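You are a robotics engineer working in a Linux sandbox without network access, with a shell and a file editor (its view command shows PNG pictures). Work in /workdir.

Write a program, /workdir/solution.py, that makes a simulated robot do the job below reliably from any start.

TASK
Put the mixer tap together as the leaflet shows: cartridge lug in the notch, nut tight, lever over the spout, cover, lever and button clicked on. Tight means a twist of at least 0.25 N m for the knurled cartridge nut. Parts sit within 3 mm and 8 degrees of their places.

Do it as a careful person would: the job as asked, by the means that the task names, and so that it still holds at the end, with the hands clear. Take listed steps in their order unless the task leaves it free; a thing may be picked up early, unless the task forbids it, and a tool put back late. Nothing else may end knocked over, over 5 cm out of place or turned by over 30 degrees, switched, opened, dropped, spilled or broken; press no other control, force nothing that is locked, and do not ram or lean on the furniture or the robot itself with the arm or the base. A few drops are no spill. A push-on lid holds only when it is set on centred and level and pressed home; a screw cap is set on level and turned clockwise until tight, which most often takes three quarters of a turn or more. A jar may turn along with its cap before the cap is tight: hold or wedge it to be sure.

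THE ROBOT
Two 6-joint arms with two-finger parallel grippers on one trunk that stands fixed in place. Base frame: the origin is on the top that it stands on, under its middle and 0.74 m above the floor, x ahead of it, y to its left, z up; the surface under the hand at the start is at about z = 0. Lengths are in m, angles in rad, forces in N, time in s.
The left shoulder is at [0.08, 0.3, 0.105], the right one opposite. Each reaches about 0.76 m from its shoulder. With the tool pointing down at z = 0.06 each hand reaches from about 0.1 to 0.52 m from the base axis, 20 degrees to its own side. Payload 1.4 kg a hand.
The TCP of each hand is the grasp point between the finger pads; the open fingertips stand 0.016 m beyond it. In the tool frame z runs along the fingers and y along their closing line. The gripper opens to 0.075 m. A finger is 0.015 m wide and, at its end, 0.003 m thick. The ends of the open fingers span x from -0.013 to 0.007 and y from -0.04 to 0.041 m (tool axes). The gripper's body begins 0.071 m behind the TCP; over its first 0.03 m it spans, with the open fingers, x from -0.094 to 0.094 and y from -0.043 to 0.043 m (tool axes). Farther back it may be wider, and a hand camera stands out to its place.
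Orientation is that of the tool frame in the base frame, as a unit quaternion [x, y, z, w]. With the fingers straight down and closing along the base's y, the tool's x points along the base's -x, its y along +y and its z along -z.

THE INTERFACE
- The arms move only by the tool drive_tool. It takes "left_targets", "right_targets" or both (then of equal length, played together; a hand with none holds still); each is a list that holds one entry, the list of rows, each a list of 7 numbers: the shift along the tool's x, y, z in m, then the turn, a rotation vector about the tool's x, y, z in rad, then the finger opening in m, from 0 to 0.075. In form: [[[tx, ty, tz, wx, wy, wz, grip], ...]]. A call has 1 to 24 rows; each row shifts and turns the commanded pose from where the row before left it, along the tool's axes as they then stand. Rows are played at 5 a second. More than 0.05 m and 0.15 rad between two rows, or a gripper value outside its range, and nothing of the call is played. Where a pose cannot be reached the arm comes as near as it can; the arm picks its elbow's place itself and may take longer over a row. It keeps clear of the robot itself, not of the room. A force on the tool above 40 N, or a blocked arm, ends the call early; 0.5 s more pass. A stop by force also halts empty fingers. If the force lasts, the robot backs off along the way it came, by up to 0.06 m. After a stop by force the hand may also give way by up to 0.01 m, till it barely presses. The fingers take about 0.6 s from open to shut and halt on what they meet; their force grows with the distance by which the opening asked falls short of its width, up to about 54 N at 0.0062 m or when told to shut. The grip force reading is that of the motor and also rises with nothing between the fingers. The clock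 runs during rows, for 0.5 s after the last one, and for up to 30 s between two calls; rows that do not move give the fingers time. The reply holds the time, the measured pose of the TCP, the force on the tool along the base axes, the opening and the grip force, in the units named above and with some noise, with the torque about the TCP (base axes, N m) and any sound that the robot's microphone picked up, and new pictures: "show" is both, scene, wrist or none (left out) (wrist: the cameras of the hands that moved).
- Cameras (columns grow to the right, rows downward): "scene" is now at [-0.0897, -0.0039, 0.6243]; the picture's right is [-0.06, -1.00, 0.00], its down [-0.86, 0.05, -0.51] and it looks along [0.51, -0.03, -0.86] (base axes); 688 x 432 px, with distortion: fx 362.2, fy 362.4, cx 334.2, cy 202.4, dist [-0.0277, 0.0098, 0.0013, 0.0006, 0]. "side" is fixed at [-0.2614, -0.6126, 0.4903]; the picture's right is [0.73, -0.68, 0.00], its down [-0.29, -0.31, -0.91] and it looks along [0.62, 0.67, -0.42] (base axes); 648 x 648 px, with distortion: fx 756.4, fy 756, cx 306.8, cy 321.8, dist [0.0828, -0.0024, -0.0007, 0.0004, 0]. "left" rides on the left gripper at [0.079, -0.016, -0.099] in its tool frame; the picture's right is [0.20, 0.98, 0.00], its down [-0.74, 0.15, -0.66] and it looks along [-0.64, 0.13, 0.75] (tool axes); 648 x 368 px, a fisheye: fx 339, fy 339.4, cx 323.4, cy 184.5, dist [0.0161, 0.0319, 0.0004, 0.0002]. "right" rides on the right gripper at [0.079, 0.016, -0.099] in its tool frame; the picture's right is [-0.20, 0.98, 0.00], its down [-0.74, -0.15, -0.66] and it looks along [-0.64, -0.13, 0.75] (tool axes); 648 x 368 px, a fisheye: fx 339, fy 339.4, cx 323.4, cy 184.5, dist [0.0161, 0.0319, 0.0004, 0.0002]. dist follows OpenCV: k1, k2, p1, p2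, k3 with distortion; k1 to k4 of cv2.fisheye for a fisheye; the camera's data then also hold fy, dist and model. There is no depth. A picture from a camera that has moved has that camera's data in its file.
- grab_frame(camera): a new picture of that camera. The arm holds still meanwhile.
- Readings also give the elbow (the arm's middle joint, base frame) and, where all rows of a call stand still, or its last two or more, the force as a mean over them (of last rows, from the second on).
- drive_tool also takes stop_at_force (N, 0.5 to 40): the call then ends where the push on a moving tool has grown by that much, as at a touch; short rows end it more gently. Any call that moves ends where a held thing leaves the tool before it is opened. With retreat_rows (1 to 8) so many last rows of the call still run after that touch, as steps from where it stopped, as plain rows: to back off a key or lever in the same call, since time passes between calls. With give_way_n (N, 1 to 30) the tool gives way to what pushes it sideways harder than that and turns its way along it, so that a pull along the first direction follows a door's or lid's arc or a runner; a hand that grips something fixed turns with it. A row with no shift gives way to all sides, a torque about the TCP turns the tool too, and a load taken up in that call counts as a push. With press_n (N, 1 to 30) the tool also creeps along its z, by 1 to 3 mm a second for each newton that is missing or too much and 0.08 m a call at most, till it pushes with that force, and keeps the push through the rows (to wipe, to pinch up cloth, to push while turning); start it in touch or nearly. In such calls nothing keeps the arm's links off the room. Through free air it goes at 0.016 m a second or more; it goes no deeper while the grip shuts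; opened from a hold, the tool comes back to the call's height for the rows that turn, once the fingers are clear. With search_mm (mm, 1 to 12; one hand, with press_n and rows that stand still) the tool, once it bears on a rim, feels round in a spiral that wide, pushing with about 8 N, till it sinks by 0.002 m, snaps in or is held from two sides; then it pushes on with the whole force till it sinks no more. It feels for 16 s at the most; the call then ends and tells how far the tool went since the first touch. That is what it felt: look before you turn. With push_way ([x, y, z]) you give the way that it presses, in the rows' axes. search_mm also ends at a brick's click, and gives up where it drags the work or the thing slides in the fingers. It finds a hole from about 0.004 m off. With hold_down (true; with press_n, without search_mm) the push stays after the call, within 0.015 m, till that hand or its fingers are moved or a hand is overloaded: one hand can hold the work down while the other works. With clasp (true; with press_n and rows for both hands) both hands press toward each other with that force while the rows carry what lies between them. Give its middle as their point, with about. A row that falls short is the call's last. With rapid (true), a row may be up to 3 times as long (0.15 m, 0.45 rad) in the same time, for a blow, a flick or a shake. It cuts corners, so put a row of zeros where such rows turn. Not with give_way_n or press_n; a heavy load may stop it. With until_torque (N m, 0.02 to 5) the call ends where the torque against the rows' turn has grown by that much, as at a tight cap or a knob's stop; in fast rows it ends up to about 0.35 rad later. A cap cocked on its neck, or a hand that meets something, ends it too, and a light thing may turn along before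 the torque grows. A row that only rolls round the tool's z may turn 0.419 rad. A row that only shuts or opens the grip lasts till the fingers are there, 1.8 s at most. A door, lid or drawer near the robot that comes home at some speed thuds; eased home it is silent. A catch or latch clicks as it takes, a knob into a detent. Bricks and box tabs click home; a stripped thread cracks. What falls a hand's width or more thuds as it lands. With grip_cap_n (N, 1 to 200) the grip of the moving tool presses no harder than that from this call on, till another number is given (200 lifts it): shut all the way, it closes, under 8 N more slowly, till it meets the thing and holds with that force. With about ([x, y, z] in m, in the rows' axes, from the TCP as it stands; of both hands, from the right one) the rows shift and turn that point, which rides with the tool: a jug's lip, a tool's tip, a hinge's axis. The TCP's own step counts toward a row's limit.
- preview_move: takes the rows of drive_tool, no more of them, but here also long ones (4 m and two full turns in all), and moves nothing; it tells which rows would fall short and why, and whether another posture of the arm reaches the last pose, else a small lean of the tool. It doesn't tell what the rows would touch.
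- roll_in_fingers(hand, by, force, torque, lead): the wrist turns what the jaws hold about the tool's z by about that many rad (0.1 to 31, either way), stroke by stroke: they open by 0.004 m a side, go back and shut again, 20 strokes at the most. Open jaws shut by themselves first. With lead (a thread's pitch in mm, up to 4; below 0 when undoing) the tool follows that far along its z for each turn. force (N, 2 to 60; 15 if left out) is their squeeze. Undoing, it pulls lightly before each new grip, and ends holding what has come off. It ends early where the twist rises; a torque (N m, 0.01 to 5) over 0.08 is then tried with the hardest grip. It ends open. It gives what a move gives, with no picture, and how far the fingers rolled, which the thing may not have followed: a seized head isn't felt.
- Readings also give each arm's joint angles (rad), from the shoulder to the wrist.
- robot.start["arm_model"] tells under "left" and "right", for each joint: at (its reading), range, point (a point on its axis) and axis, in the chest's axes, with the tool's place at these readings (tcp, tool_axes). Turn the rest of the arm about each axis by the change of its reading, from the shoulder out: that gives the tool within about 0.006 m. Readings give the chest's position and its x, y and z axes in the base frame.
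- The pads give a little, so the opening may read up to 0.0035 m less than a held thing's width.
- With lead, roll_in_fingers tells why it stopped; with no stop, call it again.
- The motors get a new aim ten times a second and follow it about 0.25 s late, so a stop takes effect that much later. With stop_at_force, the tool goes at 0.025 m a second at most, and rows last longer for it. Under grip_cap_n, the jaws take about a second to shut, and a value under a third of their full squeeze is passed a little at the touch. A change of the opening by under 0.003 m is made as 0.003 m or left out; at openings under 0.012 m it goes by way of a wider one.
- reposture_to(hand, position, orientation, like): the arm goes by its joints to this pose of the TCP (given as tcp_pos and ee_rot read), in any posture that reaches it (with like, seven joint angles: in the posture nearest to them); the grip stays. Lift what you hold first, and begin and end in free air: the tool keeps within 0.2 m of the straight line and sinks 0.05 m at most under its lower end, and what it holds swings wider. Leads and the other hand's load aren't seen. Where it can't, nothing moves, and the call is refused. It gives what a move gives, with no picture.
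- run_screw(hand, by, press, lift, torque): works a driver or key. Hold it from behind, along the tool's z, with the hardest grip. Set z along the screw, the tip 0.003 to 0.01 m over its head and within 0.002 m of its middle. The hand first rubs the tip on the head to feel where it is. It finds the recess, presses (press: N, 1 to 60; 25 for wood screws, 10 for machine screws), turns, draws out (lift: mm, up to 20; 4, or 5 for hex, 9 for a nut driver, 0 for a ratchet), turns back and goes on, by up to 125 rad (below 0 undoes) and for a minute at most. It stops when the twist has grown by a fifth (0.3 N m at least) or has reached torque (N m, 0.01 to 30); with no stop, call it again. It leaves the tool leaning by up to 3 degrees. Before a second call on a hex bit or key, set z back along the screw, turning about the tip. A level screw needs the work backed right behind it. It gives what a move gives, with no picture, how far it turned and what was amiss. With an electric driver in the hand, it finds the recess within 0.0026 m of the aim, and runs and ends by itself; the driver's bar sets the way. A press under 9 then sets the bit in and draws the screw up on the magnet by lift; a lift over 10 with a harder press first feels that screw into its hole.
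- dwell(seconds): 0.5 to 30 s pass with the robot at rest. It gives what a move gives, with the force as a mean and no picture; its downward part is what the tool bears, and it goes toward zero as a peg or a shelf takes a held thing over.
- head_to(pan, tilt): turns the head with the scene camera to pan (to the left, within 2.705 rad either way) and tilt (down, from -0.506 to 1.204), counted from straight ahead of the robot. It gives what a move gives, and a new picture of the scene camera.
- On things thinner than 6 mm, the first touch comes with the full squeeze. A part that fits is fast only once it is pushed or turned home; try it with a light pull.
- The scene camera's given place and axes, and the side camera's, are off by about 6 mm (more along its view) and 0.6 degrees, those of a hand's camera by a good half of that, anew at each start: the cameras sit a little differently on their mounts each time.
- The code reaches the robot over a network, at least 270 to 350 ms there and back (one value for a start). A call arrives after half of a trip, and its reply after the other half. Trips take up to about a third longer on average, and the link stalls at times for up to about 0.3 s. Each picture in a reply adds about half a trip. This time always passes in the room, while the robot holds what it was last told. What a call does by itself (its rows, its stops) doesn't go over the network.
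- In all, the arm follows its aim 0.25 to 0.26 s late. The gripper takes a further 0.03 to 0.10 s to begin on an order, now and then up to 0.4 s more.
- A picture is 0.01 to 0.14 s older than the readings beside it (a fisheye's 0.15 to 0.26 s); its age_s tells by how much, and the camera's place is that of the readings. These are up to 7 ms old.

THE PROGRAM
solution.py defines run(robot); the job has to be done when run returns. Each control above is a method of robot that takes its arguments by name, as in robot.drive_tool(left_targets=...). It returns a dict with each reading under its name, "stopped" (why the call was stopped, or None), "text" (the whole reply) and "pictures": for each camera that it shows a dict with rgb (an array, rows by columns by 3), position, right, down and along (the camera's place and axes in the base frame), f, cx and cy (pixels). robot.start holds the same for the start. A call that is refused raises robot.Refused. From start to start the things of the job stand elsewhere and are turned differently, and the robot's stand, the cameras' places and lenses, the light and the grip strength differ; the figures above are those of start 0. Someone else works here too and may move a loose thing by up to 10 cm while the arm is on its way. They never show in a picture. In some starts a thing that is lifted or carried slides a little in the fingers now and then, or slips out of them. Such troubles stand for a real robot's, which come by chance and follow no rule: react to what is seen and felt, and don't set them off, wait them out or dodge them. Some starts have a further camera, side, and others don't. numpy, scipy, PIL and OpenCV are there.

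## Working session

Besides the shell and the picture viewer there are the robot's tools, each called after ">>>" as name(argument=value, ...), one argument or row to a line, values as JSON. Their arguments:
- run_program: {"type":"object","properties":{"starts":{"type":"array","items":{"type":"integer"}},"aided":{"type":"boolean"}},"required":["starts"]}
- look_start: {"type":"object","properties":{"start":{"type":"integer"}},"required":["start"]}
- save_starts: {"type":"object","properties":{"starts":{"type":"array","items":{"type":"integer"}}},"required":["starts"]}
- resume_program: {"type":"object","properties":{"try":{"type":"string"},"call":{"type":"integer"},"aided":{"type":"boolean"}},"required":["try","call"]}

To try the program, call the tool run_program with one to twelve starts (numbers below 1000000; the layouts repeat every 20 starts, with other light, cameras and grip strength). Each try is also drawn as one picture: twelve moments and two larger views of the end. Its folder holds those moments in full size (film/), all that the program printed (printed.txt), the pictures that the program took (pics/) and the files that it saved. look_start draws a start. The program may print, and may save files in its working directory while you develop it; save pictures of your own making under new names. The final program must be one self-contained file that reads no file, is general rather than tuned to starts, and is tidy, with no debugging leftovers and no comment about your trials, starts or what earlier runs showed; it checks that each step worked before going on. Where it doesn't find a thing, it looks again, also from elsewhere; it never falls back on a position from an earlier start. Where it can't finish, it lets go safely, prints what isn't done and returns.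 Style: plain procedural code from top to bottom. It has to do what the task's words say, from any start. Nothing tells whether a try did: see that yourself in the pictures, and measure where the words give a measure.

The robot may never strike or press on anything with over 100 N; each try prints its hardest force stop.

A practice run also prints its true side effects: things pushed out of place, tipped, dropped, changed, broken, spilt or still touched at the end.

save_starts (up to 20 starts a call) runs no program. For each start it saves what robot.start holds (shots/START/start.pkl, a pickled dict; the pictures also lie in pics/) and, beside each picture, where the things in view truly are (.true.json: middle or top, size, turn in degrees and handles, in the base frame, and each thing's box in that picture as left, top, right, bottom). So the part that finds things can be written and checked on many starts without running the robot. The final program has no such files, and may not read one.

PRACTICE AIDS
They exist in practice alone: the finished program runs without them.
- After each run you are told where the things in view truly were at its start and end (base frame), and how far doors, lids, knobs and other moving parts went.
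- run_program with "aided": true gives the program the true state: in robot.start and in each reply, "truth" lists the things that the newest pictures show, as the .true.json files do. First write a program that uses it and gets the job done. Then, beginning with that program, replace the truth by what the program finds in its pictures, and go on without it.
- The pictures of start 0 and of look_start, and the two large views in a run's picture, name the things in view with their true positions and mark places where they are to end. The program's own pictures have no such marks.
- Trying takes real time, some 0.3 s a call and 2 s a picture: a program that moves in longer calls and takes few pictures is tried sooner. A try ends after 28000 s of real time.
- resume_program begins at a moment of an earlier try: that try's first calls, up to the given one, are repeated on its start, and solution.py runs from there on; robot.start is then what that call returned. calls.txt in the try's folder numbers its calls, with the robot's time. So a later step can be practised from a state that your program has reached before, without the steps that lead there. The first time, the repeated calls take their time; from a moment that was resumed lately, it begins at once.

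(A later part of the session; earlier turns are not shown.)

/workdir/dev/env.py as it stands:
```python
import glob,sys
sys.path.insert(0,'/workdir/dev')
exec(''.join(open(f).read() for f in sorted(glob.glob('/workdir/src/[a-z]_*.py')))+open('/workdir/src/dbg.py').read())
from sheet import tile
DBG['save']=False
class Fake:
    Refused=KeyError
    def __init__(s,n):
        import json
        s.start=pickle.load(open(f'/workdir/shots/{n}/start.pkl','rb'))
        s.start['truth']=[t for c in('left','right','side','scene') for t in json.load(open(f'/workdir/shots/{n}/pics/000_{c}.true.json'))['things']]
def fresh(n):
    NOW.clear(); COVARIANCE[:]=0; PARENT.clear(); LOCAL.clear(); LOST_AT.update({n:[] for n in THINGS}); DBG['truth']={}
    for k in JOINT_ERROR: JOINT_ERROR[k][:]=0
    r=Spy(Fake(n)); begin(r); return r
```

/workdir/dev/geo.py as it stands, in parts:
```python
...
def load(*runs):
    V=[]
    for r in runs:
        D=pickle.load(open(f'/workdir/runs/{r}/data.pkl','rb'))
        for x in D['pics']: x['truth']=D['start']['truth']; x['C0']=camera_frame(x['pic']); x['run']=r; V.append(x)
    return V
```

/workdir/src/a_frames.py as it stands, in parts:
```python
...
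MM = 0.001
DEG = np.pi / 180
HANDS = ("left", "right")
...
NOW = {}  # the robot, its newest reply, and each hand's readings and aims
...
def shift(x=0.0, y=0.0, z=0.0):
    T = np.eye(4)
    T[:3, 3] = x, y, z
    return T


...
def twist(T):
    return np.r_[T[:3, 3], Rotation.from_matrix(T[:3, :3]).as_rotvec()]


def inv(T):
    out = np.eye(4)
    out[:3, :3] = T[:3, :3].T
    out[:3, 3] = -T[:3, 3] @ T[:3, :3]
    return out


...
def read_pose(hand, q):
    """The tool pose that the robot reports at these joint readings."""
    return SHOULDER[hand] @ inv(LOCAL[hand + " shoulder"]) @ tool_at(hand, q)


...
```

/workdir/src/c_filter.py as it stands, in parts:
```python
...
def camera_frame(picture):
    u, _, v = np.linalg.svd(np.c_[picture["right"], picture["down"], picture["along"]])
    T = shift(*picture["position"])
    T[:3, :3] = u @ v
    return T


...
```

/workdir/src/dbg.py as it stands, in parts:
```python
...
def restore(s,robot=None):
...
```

View /workdir/pics/m.png

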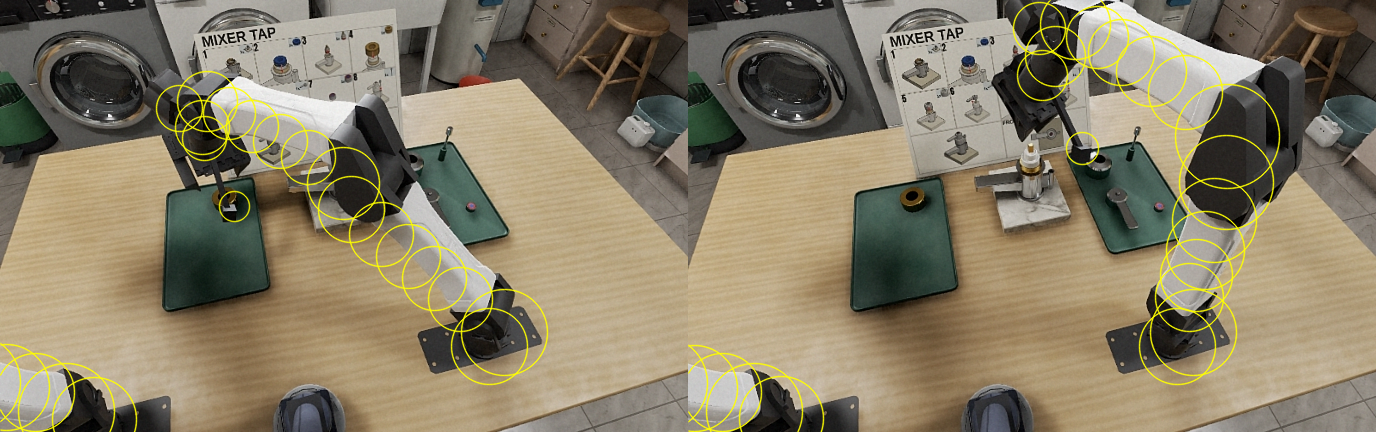

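```bash
cd /workdir; cat > dev/stale1.py <<'EOF'
exec(open("/workdir/dev/env.py").read())
out=[]
for d in sorted(glob.glob(f'/workdir/runs/{sys.argv[1]}_start*')):
    mount={}
    rows=[]
    for f in sorted(glob.glob(d+'/dbg/*.pkl')):
        p=pickle.load(open(f,'rb')); h=p['camera']
        if h=='scene': continue
        r=p['state']['reply']; T=shift(*r[h+'_tcp_pos']); restore(p['state']); T=read_pose(h,NOW[h+' joints'])
        M=inv(T)@camera_frame(p['picture']); rows.append((h,f[14:],M,NOW[h+' joints']))
    for h in HANDS:
        R=[x for x in rows if x[0]==h]; med=np.median([x[2][:3,3] for x in R],0)
        for x in R: out.append((np.linalg.norm(x[2][:3,3]-med)/MM,x[1],(x[3]/DEG).round(0)))
e=np.array([o[0] for o in out]); print(len(e),np.percentile(e,[50,75,90,95,99]))
for o in sorted(out,key=lambda o:-o[0])[:14]: print(f'{o[0]:.1f}',o[1],o[2])
EOF
python3 dev/stale1.py 026
```

```text
847 [0.64 1.1  1.65 1.87 2.45]
9.5 026_start52/dbg/061.pkl [-70.  60.  26.  65.  19.  35.]
5.1 026_start47/dbg/019.pkl [ 56.  61.  20.  78. -11. -28.]
3.3 026_start47/dbg/033.pkl [ 44.  58.  30.  68.  -5. -18.]
2.7 026_start44/dbg/004.pkl [  -9.    6.   97.   75.   17. -100.]
2.6 026_start46/dbg/069.pkl [ 10.   2. 106.  61. -15. -55.]
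2.5 026_start53/dbg/004.pkl [ -8.  12.  92.  77.  22. -90.]
2.5 026_start53/dbg/005.pkl [ 51.  28.  66.  80. -24.  91.]
2.5 026_start47/dbg/027.pkl [ 44.  61.  26.  71.  -9. -24.]
2.5 026_start53/dbg/045.pkl [ 16.  25.  83.  67. -25. -80.]
2.4 026_start47/dbg/004.pkl [ -26.   -2.  105.   69.   15. -101.]
2.4 026_start46/dbg/043.pkl [ 24.   9. 103.  68. -14. -97.]
2.3 026_start44/dbg/050.pkl [ 15.  25.  83.  66. -20. -80.]
2.3 026_start46/dbg/044.pkl [ 24.  12. 110.  59. -14. -97.]
2.3 026_start53/dbg/006.pkl [ 23. -24. 121.  65. -23.  94.]
```

```bash
cd /workdir; cat > dev/stale2.py <<'EOF'
exec(open("/workdir/dev/env.py").read())
for d in ('026_start53','026_start46'):
  for h,side in (('right',1),):
    rows=[]
    for f in sorted(glob.glob(f'/workdir/runs/{d}/dbg/*.pkl')):
        p=pickle.load(open(f,'rb'))
        if p['camera']!=h: continue
        r=p['state']['reply']; restore(p['state']); T=read_pose(h,NOW[h+' joints']); a=r[h+'_joint angles']
        q=np.array([side*a[0],a[1],a[3],a[4],side*(np.pi/2-a[5]),-side*a[6]])
        T2=shift(*r[h+'_tcp_pos']); T2[:3,:3]=Rotation.from_quat(r[h+'_ee_rot']).as_matrix(); C=camera_frame(p['picture'])
        rows.append(np.r_[q[5]/DEG,(read_pose(h,q)-T2)[:3,3]/MM,twist(inv(T2)@T)[3:]/DEG,(inv(T2)@C)[:3,3]/MM,(inv(T)@C)[:3,3]/MM,twist(inv(T)@C)[3:]/DEG])
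    rows=np.array(rows); rows[:,7:]-=np.median(rows[:,7:],0); print(d,h); print(rows[np.argsort(rows[:,0])][::4].round(1))
EOF
python3 dev/stale2.py
```

```text
026_start53 right
[[-103.9    0.3    0.    -0.7   -0.    -0.    -0.    -1.9    0.    -0.1   -1.8   -0.    -0.2   -0.1   -0.    -0. ]
 [ -80.4    0.5    0.    -0.2   -0.     0.    -0.1   -2.4    0.2    1.    -2.2    0.2    1.    -0.1   -0.     0.2]
 [ -30.1    0.3   -0.4   -0.2    0.1   -0.    -0.    -0.2   -0.7   -1.4   -0.2   -0.7   -1.4   -0.1   -0.    -0. ]
 [ -29.8   -0.2    0.6   -0.1   -0.1   -0.    -0.1   -0.    -0.6    0.4   -0.    -0.5    0.4   -0.    -0.1    0. ]
 [ -23.7   -0.2   -0.3   -0.3    0.1   -0.     0.     0.1   -0.4    0.1   -0.    -0.4    0.2    0.     0.    -0. ]
 [   3.6    0.1    0.2    0.     0.    -0.    -0.     0.    -0.1    0.     0.2   -0.2    0.     0.    -0.     0. ]
 [  15.7    0.2    0.3   -0.7   -0.1    0.     0.     0.4    0.3   -0.     0.6    0.4   -0.1    0.1   -0.    -0. ]
 [  16.2   -0.2    0.2   -0.6   -0.     0.1   -0.1    0.5    0.4   -0.2    0.6    0.5   -0.1    0.1    0.     0. ]
 [  91.1    0.1    0.2   -0.6    0.1   -0.    -0.     0.1    2.3    1.     0.2    2.3    0.9    0.1    0.1    0.1]]
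026_start46 right
[[-101.7    0.1   -0.    -0.    -0.1    0.     0.1    1.9   -0.9    0.2    2.    -0.8    0.3   -0.2   -0.1    0. ]
 [ -54.6    0.    -0.2   -0.2    0.1    0.    -0.     2.3    0.5   -0.9    2.3    0.6   -0.9   -0.    -0.1   -0. ]
 [ -24.5    0.3   -0.1   -0.5    0.1   -0.     0.1   -0.2    0.4    0.4   -0.2    0.4    0.3   -0.     0.    -0. ]
 [  -6.8    0.2   -0.1   -0.1   -0.     0.     0.    -0.     0.7   -0.1   -0.     1.    -0.    -0.     0.    -0. ]
 [  21.5   -0.    -0.1   -0.     0.1    0.1    0.1   -0.5   -0.    -0.3   -0.4   -0.2   -0.2   -0.    -0.    -0. ]
 [  35.3   -0.1   -0.2   -0.3   -0.1    0.1    0.    -0.5   -0.3   -0.8   -0.4   -0.1   -0.7    0.     0.    -0.1]
 [  54.2   -0.4    0.1    0.2    0.1   -0.     0.     0.    -1.     0.     0.    -1.2    0.1    0.     0.     0.1]]
```

```bash
cd /workdir; cat dev/zoom.py; grep -n "lever" runs/026_start57/log.txt | grep "pic 5[0-9]\|pic 6[0-2]" | cut -c1-170;  grep -n "lever" runs/026_start3/log.txt | grep "pic 4[89]\|pic 5[0-2]" | cut -c1-170; python3 dev/zoom.py 026_start57:53:lever 026_start57:57:lever 026_start57:59:lever 026_start3:50:lever 026_start3:51:lever 026_start3:53:lever
```

```text
# python3 dev/zoom.py run:pic:name ... -> raw crop and overlay, side by side
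exec(open("/workdir/dev/env.py").read())
ims=[]
for a in sys.argv[1:]:
    run,k,name=a.split(':'); p=pickle.load(open(f'/workdir/runs/{run}/dbg/{int(k):03d}.pkl','rb')); restore(p['state']); pic=p['picture']; cam=p['camera']
    try: look(cam,None,pic)
    except Trouble: pass
    S=3; c=project(pic,put(relative(name,cam+' camera'),np.array([0,0,0.01])))*S; H,W=pic['rgb'].shape[:2]
    if cam in HANDS: c=np.array([W*S,H*S])-c
    x,y=int(np.clip(c[0]-230,0,W*S-460)),int(np.clip(c[1]-210,0,H*S-420))
    ims+=[drawing(pic,cam,n,S)[y:y+420,x:x+460] for n in ([],THINGS)]
cv2.imwrite('/workdir/pics/m.png',tile(ims[0::2]+ims[1::2],len(ims)//2))
167:c295   pic 51 scene 0.2s: left tr 0.83/96|right t 0.84/70|tap 0.77/168|cartrid 0.82/46|cover 0.78/94|lever 0.61/142 e[ 0.2  0.7 -0.2] y-14 t0/0|button 0.78/65|rod 0.8
170:c297     pic 52 right 0.2s: right t 0.84/55|tap 0.63/111|cover 0.47/20|lever 0.66/104 e[ 0.3  0.7 -0.2] y-14 t0/0|button 0.79/65
171:c299     LOSE lever [0.3, -0.274, 0.005] yaw 166 tilt 0 pic 53
183:c307     pic 56 right 0.2s: right t 0.81/54|tap 0.65/148|cartrid 0.76/16|cover 0.68/64|lever 0.71/104 e[0.6 0.4 0.1] y0 t0/0|button 0.76/54
184:c309     pic 57 right 0.2s: right t 0.82/50|tap 0.64/144|cover 0.68/47|lever 0.60/112 e[0.6 0.5 0.2] y-0 t0/0|button 0.82/65
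185:c315     pic 58 right 0.3s: right t 0.76/46|tap 0.64/168|cartrid 0.74/14|cover 0.69/61|button 0.77/60|lever 0.68/96 e[-0.5  0.4  1. ] y-0 t0/1
186:c317   SLID lever [0. 0. 0. 0. 0. 0.] 0.50 pic 59
187:c317   pic 59 right 0.2s: left tr 0.82/24|right t 0.84/42|tap 0.77/13 e[-0.  1. -0.] y0 t0/0|cover 0.64/60|rod 0.74/66|lever 0.50/96 e[-0.8  1.1  0.9] y0 t1/1
189:c321     SLID lever [0. 0. 0. 0. 0. 0.] 0.51 pic 60
190:c321     pic 60 right 0.2s: left tr 0.81/22|right t 0.84/41|tap 0.77/13 e[-0.  1. -0.] y0 t0/0|cover 0.59/62|rod 0.76/66|lever 0.51/96 e[-0.7  0.4  0.4] y0 t0/1
205:c349     pic 61 right 0.2s: left tr 0.81/21|right t 0.84/40|cover 0.63/48|lever 0.67/103 e[0.7 0.9 0.2] y1 t1/0|rod 0.79/66
209:c350   pic 62 scene 0.1s: left tr 0.83/96|right t 0.84/83|tap 0.75/163|cover 0.71/50|lever 0.76/108|button 0.78/65 e[-0.   0.6 -0. ] t0/0|rod 0.83/64
250:c370   pic 50 scene 0.1s: left tr 0.81/96|right t 0.81/73|tap 0.73/188|cartrid 0.81/34|cover 0.73/102|lever 0.56/140 e[ 1.2  3.9 -0.4] y7 t0/0|button 0.74/65|rod 0.78
253:c372     LOSE lever [0.251, -0.221, 0.005] yaw -173 tilt 0 pic 51
261:c373   pic 52 scene 0.1s: left tr 0.83/96|right t 0.83/68|tap 0.70/226|cartrid 0.81/44|cover 0.70/145|lever 0.75/56 e[ 1.4 -1.3  0. ] y1 t0/0|button 0.73/65
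c317 SLID lever [0. 0. 0. 0. 0. 0.] 0.51 pic 2
c372 LOSE lever [0.251, -0.221, 0.005] yaw -173 tilt 0 pic 4
c372 found lever [0.251, -0.226, 0.005] yaw -179 tilt 0  e[ 1.4 -1.5  0. ] y1 t0/0
```

View /workdir/pics/m.png

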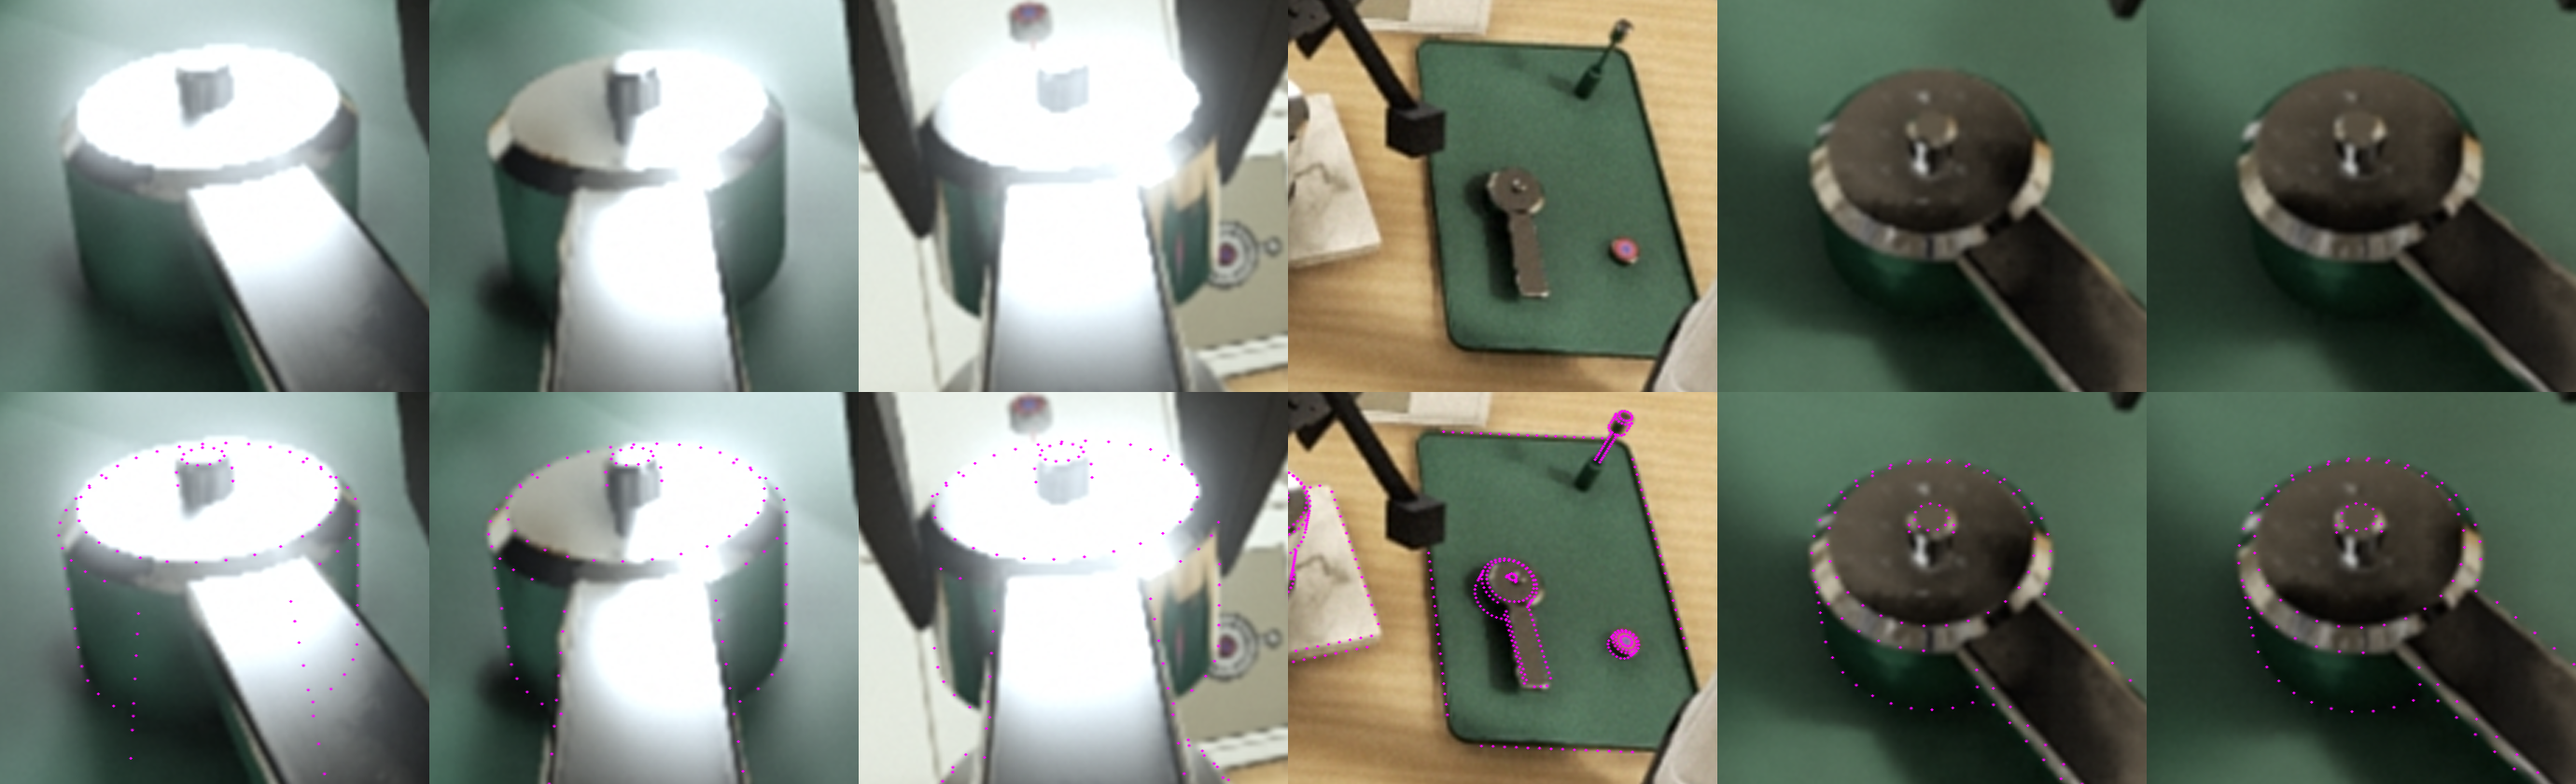

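```bash
cd /workdir; cp -r src src_v026 2>/dev/null; ls; wc -l src/*; cat src/a_frames.py src/b_shapes.py
```

```text
build.sh
dev
pics
runs
shots
solution.py
src
src_v019
src_v023
src_v026
start0
  168 src/a_frames.py
  159 src/b_shapes.py
  170 src/c_filter.py
  358 src/d_vision.py
  129 src/dbg.py
  269 src/e_motion.py
  134 src/f_plan.py
  463 src/g_steps.py
   25 src/x1.py
   32 src/x2.py
 1907 total
"""Puts the mixer tap together: seal, cartridge, nut, cover, lever, button and waste rod.

Edge models of the things are fitted to the pictures, and a Kalman filter keeps the poses of the things,
the cameras and the hands in agreement. Poses are 4 x 4 frames in metres; shapes are written in millimetres.
"""
from contextlib import suppress

import cv2
import numpy as np
from scipy.spatial import ConvexHull
from scipy.spatial.transform import Rotation

MM = 0.001
DEG = np.pi / 180
HANDS = ("left", "right")
RANDOM = np.random.default_rng(0)
NOW = {}  # the robot, its newest reply, and each hand's readings and aims
PARENT, LOCAL = {}, {}  # what each frame hangs on (None: the table), and its pose there


class Trouble(Exception):
    """A step did not work out."""


# ---------------------------------------------------------------- frames

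def shift(x=0.0, y=0.0, z=0.0):
    T = np.eye(4)
    T[:3, 3] = x, y, z
    return T


def turn(axis, angle):
    i, j = (axis + 1) % 3, (axis + 2) % 3
    T = np.eye(4)
    T[i, i] = T[j, j] = np.cos(angle)
    T[j, i] = np.sin(angle)
    T[i, j] = -T[j, i]
    return T


def nudge(d):
    """The frame of a shift d[:3] and a rotation vector d[3:]."""
    T = shift(*d[:3])
    T[:3, :3] = Rotation.from_rotvec(np.array(d[3:], float)).as_matrix()
    return T


def twist(T):
    return np.r_[T[:3, 3], Rotation.from_matrix(T[:3, :3]).as_rotvec()]


def inv(T):
    out = np.eye(4)
    out[:3, :3] = T[:3, :3].T
    out[:3, 3] = -T[:3, 3] @ T[:3, :3]
    return out


def put(T, points):
    return points @ T[:3, :3].T + T[:3, 3]


def adjoint(T):
    """Carries a small motion from the axes of T to the axes that T is given in."""
    A = np.zeros((6, 6))
    A[:3, :3] = A[3:, 3:] = T[:3, :3]
    A[:3, 3:] = np.cross(T[:3, 3], T[:3, :3].T).T
    return A


def heading(T):
    return np.arctan2(T[1, 0], T[0, 0])


def tilt(T):
    return np.arccos(min(T[2, 2], 1.0))


def lying(T):
    return tilt(T) > 45 * DEG


def wrap(angle):
    return (angle + np.pi) % (2 * np.pi) - np.pi


def upright(x, y, z, yaw=0.0):
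    return shift(x, y, z) @ turn(2, yaw)


def between(A, B, part):
    return A @ nudge(twist(inv(A) @ B) * part)


# ---------------------------------------------------------------- arms

SHOULDER = {"left": shift(0.06, 0.3, 0.105), "right": shift(0.06, -0.3, 0.105)}  # as the readings have them
JOINTS = (((0, 0, 0), 2, 0), ((0.02, 0, 0), 1, 0), ((0, 0, 0.264), 1, -90), ((0.245, 0, 0.06), 1, -90),
          ((0, 0, -0.0741), 0, 0), ((0, 0, 0), 2, 0))  # place on the link before, axis, angle at a reading of 0
DOWN = turn(1, np.pi)
TOOL = DOWN @ shift(0.0439, 0, 0.1663)
LOWEST = np.array([-2.5, -1.536, 0.035, -1.536, -1.536, -2.059])
HIGHEST = np.array([2.5, 2.059, 3.054, 1.536, 1.536, 2.059])


def links(hand, q):
    """The frames of the six links and of the tool."""
    T, out = LOCAL[hand + " shoulder"], []
    for (place, axis, zero), angle in zip(JOINTS, q):
        T = T @ shift(*place) @ turn(axis, angle + zero * DEG)
        out.append(T)
    return out + [T @ TOOL]


def tool_at(hand, q):
    return links(hand, q)[6]


def jacobian(hand, q):
    """The motion of the tool for each joint, in the base's axes and about its origin."""
    frames = links(hand, q)
    axes = np.array([T[:3, joint[1]] for T, joint in zip(frames, JOINTS)])
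    return np.vstack([np.cross([T[:3, 3] for T in frames[:6]], axes).T, axes.T])


def point_jacobian(hand, q):
    """The motion of the TCP for each joint."""
    return (adjoint(shift(*-tool_at(hand, q)[:3, 3])) @ jacobian(hand, q))[:3]


def read_pose(hand, q):
    """The tool pose that the robot reports at these joint readings."""
    return SHOULDER[hand] @ inv(LOCAL[hand + " shoulder"]) @ tool_at(hand, q)


def joints_for(hand, T):
    """The joint angles of a tool pose, elbow up; NaN where it is out of reach."""
    wrist = inv(LOCAL[hand + " shoulder"]) @ T @ inv(TOOL)
    x, y, z = wrist[:3, 3]
    swing = np.arctan2(y, x)
    R = turn(2, -swing) @ wrist
    pitch = np.arctan2(R[0, 2], R[2, 2])
    u, v = np.hypot(x, y) - 0.02 + 0.0741 * np.sin(pitch), z + 0.0741 * np.cos(pitch)
    span, upper, fore = np.hypot(u, v), 0.264, np.hypot(0.245, 0.06)
    if not 0.05 < span < upper + fore:
        return np.full(6, np.nan)
    shoulder = np.arctan2(u, v) - np.arccos((upper ** 2 + span ** 2 - fore ** 2) / (2 * upper * span))
    elbow = np.arccos((span ** 2 - upper ** 2 - fore ** 2) / (2 * upper * fore)) + np.arctan2(0.06, 0.245)
    return np.array([swing, shoulder, elbow, pitch + np.pi - shoulder - elbow,
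                     -np.arcsin(np.clip(R[1, 2], -1, 1)), np.arctan2(R[1, 0], R[1, 1])])


def joints_near(hand, T):
    """The joint angles of a tool pose. Where it is too high for the wrist, the tool leans out as little as will do."""
    x, y, _ = (T - LOCAL[hand + " shoulder"])[:3, 3]
    pivot = upright(*T[:3, 3], np.arctan2(y, x))
    for lean in np.arange(0, 31, 2) * DEG:
        q = joints_for(hand, pivot @ turn(1, -lean) @ inv(pivot) @ T)
        if q[3] < HIGHEST[3] - 0.03:
            break
    return q


def joint_room(q):
    return -1.0 if np.isnan(q[0]) else min((q - LOWEST).min(), (HIGHEST - q).min())


# ---------------------------------------------------------------- shapes
# An edge point is a row: place, tangent, outward normal, facing (1: counts only on the near side, -1: only on
# the far side) and tint (the colour in which the inside exceeds the outside).

PLAIN, DARK, GREEN, GREY = (0, 0, 0), (-0.2, -0.2, -0.2), (-1, 1, 0), (-0.7, 0, 0.7)


def edge_rows(points, tangent, outward, facing, tint):
    rest = [np.broadcast_to(part, (len(points), np.shape(part)[-1])) for part in (tangent, outward, [facing], tint)]
    return np.hstack([points * MM] + rest)


def ring(radius, z, facing=0, tint=PLAIN, x=0.0, arc=(0, 360)):
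    count = max(int((8 + 1.3 * radius) * (arc[1] - arc[0]) / 360), 3)
    a = (arc[0] + (arc[1] - arc[0]) * (np.arange(count) + 0.5) / count) * DEG
    outward = np.c_[np.cos(a), np.sin(a), 0 * a]
    return edge_rows(outward * radius + [x, 0, z], np.c_[-np.sin(a), np.cos(a), 0 * a], outward, facing, tint)


def bar(a, b, outward=(0, 0, 0), facing=0, tint=PLAIN, spacing=4.0):
    a, b = np.array(a, float), np.array(b, float)
    length = np.linalg.norm(b - a)
    count = max(int(length / spacing), 2)
    return edge_rows(a + np.outer((np.arange(count) + 0.5) / count, b - a), (b - a) / length, outward, facing, tint)


def oblong(x0, x1, y, z, cut, facing, tint=PLAIN, spacing=8.0):
    return np.vstack([bar((x0 + cut, s * y, z), (x1 - cut, s * y, z), (0, s, 0), facing, tint, spacing) for s in (-1, 1)]
                     + [bar((x, cut - y, z), (x, y - cut, z), (s, 0, 0), facing, tint, spacing)
                        for s, x in ((-1, x0), (1, x1))])


def block(corners):
    return np.unique(ConvexHull(np.array(corners, float) * MM).equations.round(7), axis=0)


def box(x0, x1, y, z0, z1):
    return block([(x, s * y, z) for x in (x0, x1) for s in (-1, 1) for z in (z0, z1)])


def shape(edges=(), walls=(), tubes=(), blocks=()):
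    """Walls (x, radius, z0, z1) give outlines; tubes (x, inner, outer, z0, z1) and blocks hide things and are solid."""
    return {"edges": np.vstack([np.zeros((0, 13)), *edges]), "walls": walls, "tubes": np.array(tubes) * MM,
            "blocks": blocks}


def finger_shape(opening):
    edges, blocks = [], []
    for s in (-1, 1):
        outer = [(x, s * (opening / MM / 2 + y), z) for x, y, z in ((6.6, 2.2, 14), (7, 6.8, -12.9), (7.3, 21.7, -49.7))]
        inner = [(x, s * (opening / MM / 2 + y), z) for x, y, z in ((-4.8, -0.5, 13), (-16.6, -0.5, 0), (-55.4, 2.1, -43))]
        edges += [bar(outer[0], outer[1], (0, s, 0), 0, DARK, 2.2), bar(outer[1], outer[2], (0, s, 0), 0, DARK, 2.4)]
        if opening > 0.045:
            edges += [bar(inner[1], inner[2], (0, -s, 0), 1, DARK), bar(inner[0], inner[1], (0, -s, 0), 1, DARK)]
        levels = [[(x, s * (opening / MM / 2 + y), z) for x in (far, 8) for y in (-1, thick)]
                  for far, thick, z in ((-6, 3.5, 15.5), (-19, 6, 0), (-31, 8, -13), (-64, 24, -50), (-94, 26, -56), (-94, 26, -75))]
        blocks += [block(sum(levels[a:b], [])) for a, b in ((0, 3), (2, 4), (3, 6))]
    return shape(edges, blocks=blocks + [box(-94, 20, 50, -190, -68)])


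TRAY = shape([oblong(-138.6, 138.6, 92.7, 11, 18, -1, GREEN), oblong(-138.6, 138.6, 93.6, 0, 18, 1, GREEN)],
             blocks=[box(-139, 139, 94, 0, 5)])
TRAY_FLOOR, SLAB_TOP = 5 * MM, 20.6 * MM
SHAPES = {
    "left tray": TRAY,
    "right tray": TRAY,
    "tap": shape(
        [oblong(-64.7, 74.3, 79.5, 20.6, 4, -1, GREY), oblong(-64.7, 74.3, 79.5, 0, 4, 1, GREY),
         oblong(-64.7, 74.3, 79.5, 20.6, 4, 1), ring(18.9, 112, arc=(-160, 160)), ring(21, 112, arc=(-160, 160)),
         ring(28.6, 100, -1), ring(28.6, 99.7, 1), ring(27, 28.5), ring(5.1, 72, x=-44), ring(6.5, 72, -1, x=-44),
         bar((110.6, -10, 83), (110.6, 10, 83))] + [bar((30, s * 14.2, 74.2), (107, s * 14.2, 83)) for s in (-1, 1)],
        [(0, 21, 102, 111), (0, 24.9, 28, 92), (-44, 6.5, 40, 72)],
        [(0, 18.9, 21, 90, 112), (0, 18.9, 28.6, 96, 100), (0, 18.9, 24.9, 0, 100), (-44, 5, 6.5, 20, 72)],
        [box(-64.7, 74.3, 79.5, 0, 20.6), box(-44, -20, 3, 45, 70),
         block([(x, s * 14.2, z - d) for x, z in ((20, 74), (111, 83)) for s in (-1, 1) for d in (0, 22)])]),
    "seal": shape([ring(17, 11.5, -1), ring(6.8, 12), ring(17.4, 1, 1)], [(0, 17.4, 2, 10)], [(0, 6.8, 17, 0, 11.8)]),
    "cartridge": shape(
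        [ring(17.5, 1.1, 1), ring(17.6, 11.8, 1), ring(17.6, 27), ring(12.1, 41.2), oblong(-3.6, 3.6, 3.6, 58, 1, -1),
         oblong(-4.3, 4.3, 4.3, 42, 1, 1), bar((-20.3, -2, 9.4), (-20.3, 2, 9.4)), bar((-17.6, -2, 23.7), (-17.6, 2, 23.7))]
        + [bar((a * 4.4, b * 4.4, 43), (a * 4.4, b * 4.4, 56), spacing=3) for a in (-1, 1) for b in (-1, 1)]
        + [bar((-20.3, b * 3.3, 10.5), (-20.3, b * 3.3, 22.5), spacing=3) for b in (-1, 1)],
        [(0, 17.6, 2, 26), (0, 12.1, 29, 41)], [(0, 0, 17.6, 0, 27), (0, 0, 12.1, 0, 41.2)],
        [box(-4.2, 4.2, 4.2, 40, 58), box(-20.3, 0, 3.3, 9.4, 23.7)]),
    "nut": shape([ring(25, 24, -1), ring(12.7, 24.4), ring(25.2, 0.5, 1)], [(0, 25.3, 2, 21)], [(0, 12.7, 25, 0, 24.2)]),
    "cover": shape([ring(28.6, 0.3, 1), ring(28.8, 29), ring(26.1, 33.6), ring(13.4, 37)], [(0, 28.7, 2, 26)],
                   [(0, 13.4, 28.7, 0, 29), (0, 13.4, 26.1, 0, 33.6), (0, 13.4, 15, 0, 37)]),
    "lever": shape(
        [ring(20.9, 0.8, 1), ring(21, 22.2, arc=(35, 325)), ring(18, 25), ring(2.9, 31), bar((84.4, -7, 22.4), (84.4, 7, 22.4))]
        + [bar((22, s * 9, 22.3), (81, s * 9, 22.3)) for s in (-1, 1)]
        + [bar((22, s * 8.5, 16), (81, s * 8.5, 16), (0, s, 0), 1) for s in (-1, 1)],
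        [(0, 20.9, 2, 19), (0, 3.8, 26, 30)], [(0, 0, 21, 0, 22.2), (0, 0, 18, 0, 25), (0, 0, 3.4, 0, 31)],
        [box(0, 84.4, 9, 16, 22.3)]),
    "button": shape([ring(9.45, 0.2, 1), ring(9.6, 10), ring(7.7, 11.2), ring(4.25, 11.3)], [(0, 9.5, 1, 8)],
                    [(0, 0, 9.4, 0, 10), (0, 0, 7.6, 0, 11.2)]),
    "rod": shape([ring(4.9, 95.8), ring(6.9, 93.7, 1), ring(6.7, 79.5, 1), ring(2.2, 0.2, 1)],
                 [(0, 2.1, 1, 78), (0, 6.6, 81, 93)], [(0, 0, 6.7, 79.5, 93.7), (0, 0, 2.2, 0, 95.8)]),
    "rod stand": shape([ring(7.2, 34.4), ring(7.2, 0, 1)], [(0, 7.2, 2, 33)], [(0, 0, 7.2, 0, 34.4)]),
}
PARTS = ("seal", "cartridge", "nut", "cover", "lever", "button", "rod")
KEYED = ("cartridge", "lever")
TRAYS = ("left tray", "right tray")
THINGS = (*TRAYS, "tap", *PARTS)
CHROME = (0.09, -0.14)
#       radius and height of a ring on the part, its colour (logarithms of red and blue over green), the leeway
PAINT = {"seal": (11.5, 12, (-0.35, 0.37), 0.36), "cartridge": (8, 34, (0.03, -0.1), 0.28),
         "nut": (19, 24, (0.31, -0.85), 0.4), "cover": (20, 35, CHROME, 0.23), "lever": (11, 24.7, CHROME, 0.23),
         "button": (6, 11, (0.55, 0.05), 0.4), "rod": (3, 88, CHROME, 0.28)}


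def on_its_side(name):
    """The pose of a round part that lies along x with its middle over the origin, any lug out of sight below."""
    tubes = SHAPES[name]["tubes"]
    return shift(tubes[:, 4].max() / 2, 0, tubes[:, 2].max()) @ turn(1, -np.pi / 2)


def outline(model, eye):
    """The edge points that can show from a viewpoint in the shape's axes."""
    rows = [model["edges"]]
    for x, radius, z0, z1 in model["walls"]:
        dx, dy = eye[0] / MM - x, eye[1] / MM
        for s in (-1, 1):
            a = np.arctan2(dy, dx) + s * np.arccos(radius / max(np.hypot(dx, dy), radius))
            out = np.array([np.cos(a), np.sin(a), 0])
            rows.append(bar(out * radius + [x, 0, z0], out * radius + [x, 0, z1], out, spacing=3.0))
    rows = np.vstack(rows)
    return rows[rows[:, 9] * np.sum(rows[:, 6:9] * (eye - rows[:, :3]), 1) >= 0]


def hidden(model, points, eye, skin=0.6 * MM):
    """Which points the shape hides from the eye, all in the shape's axes."""
    way = eye - points + 1e-12
    out = np.zeros(len(points), bool)
    for x, inner, outer, z0, z1 in model["tubes"]:
        low, high = np.sort((np.array([[z0 + skin], [z1 - skin]]) - points[:, 2]) / way[:, 2], 0)
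        flat, speed = points[:, :2] - [x, 0], np.sum(way[:, :2] ** 2, 1)
        nearest = -np.sum(flat * way[:, :2], 1) / speed
        miss = np.sum(flat ** 2, 1) - speed * nearest ** 2
        half = np.sqrt(np.maximum((outer - skin) ** 2 - miss, 0) / speed)
        enter, leave = np.maximum(np.maximum(low, nearest - half), 0), np.minimum(np.minimum(high, nearest + half), 1)
        bore = np.sqrt(np.maximum((inner + skin) ** 2 - miss, 0) / speed) if inner else -1
        out |= (leave > enter) & ((enter < nearest - bore) | (leave > nearest + bore))
    for planes in model["blocks"]:
        speed = way @ planes[:, :3].T
        cross = -(points @ planes[:, :3].T + planes[:, 3] + skin) / speed
        out |= np.where(speed > 0, cross, 1).min(1).clip(max=1) > np.where(speed < 0, cross, 0).max(1).clip(min=0)
    return out


def distance(model, points):
    """About how far the points, in the shape's axes, lie outside it."""
    out = np.full(len(points), 1.0)
    for x, _, outer, z0, z1 in model["tubes"]:
        side, end = np.hypot(points[:, 0] - x, points[:, 1]) - outer, np.maximum(z0 - points[:, 2], points[:, 2] - z1)
        out = np.minimum(out, np.hypot(side.clip(min=0), end.clip(min=0)) + np.maximum(side, end).clip(max=0))
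    for planes in model["blocks"]:
        out = np.minimum(out, (points @ planes[:, :3].T + planes[:, 3]).max(1))
    return out
```

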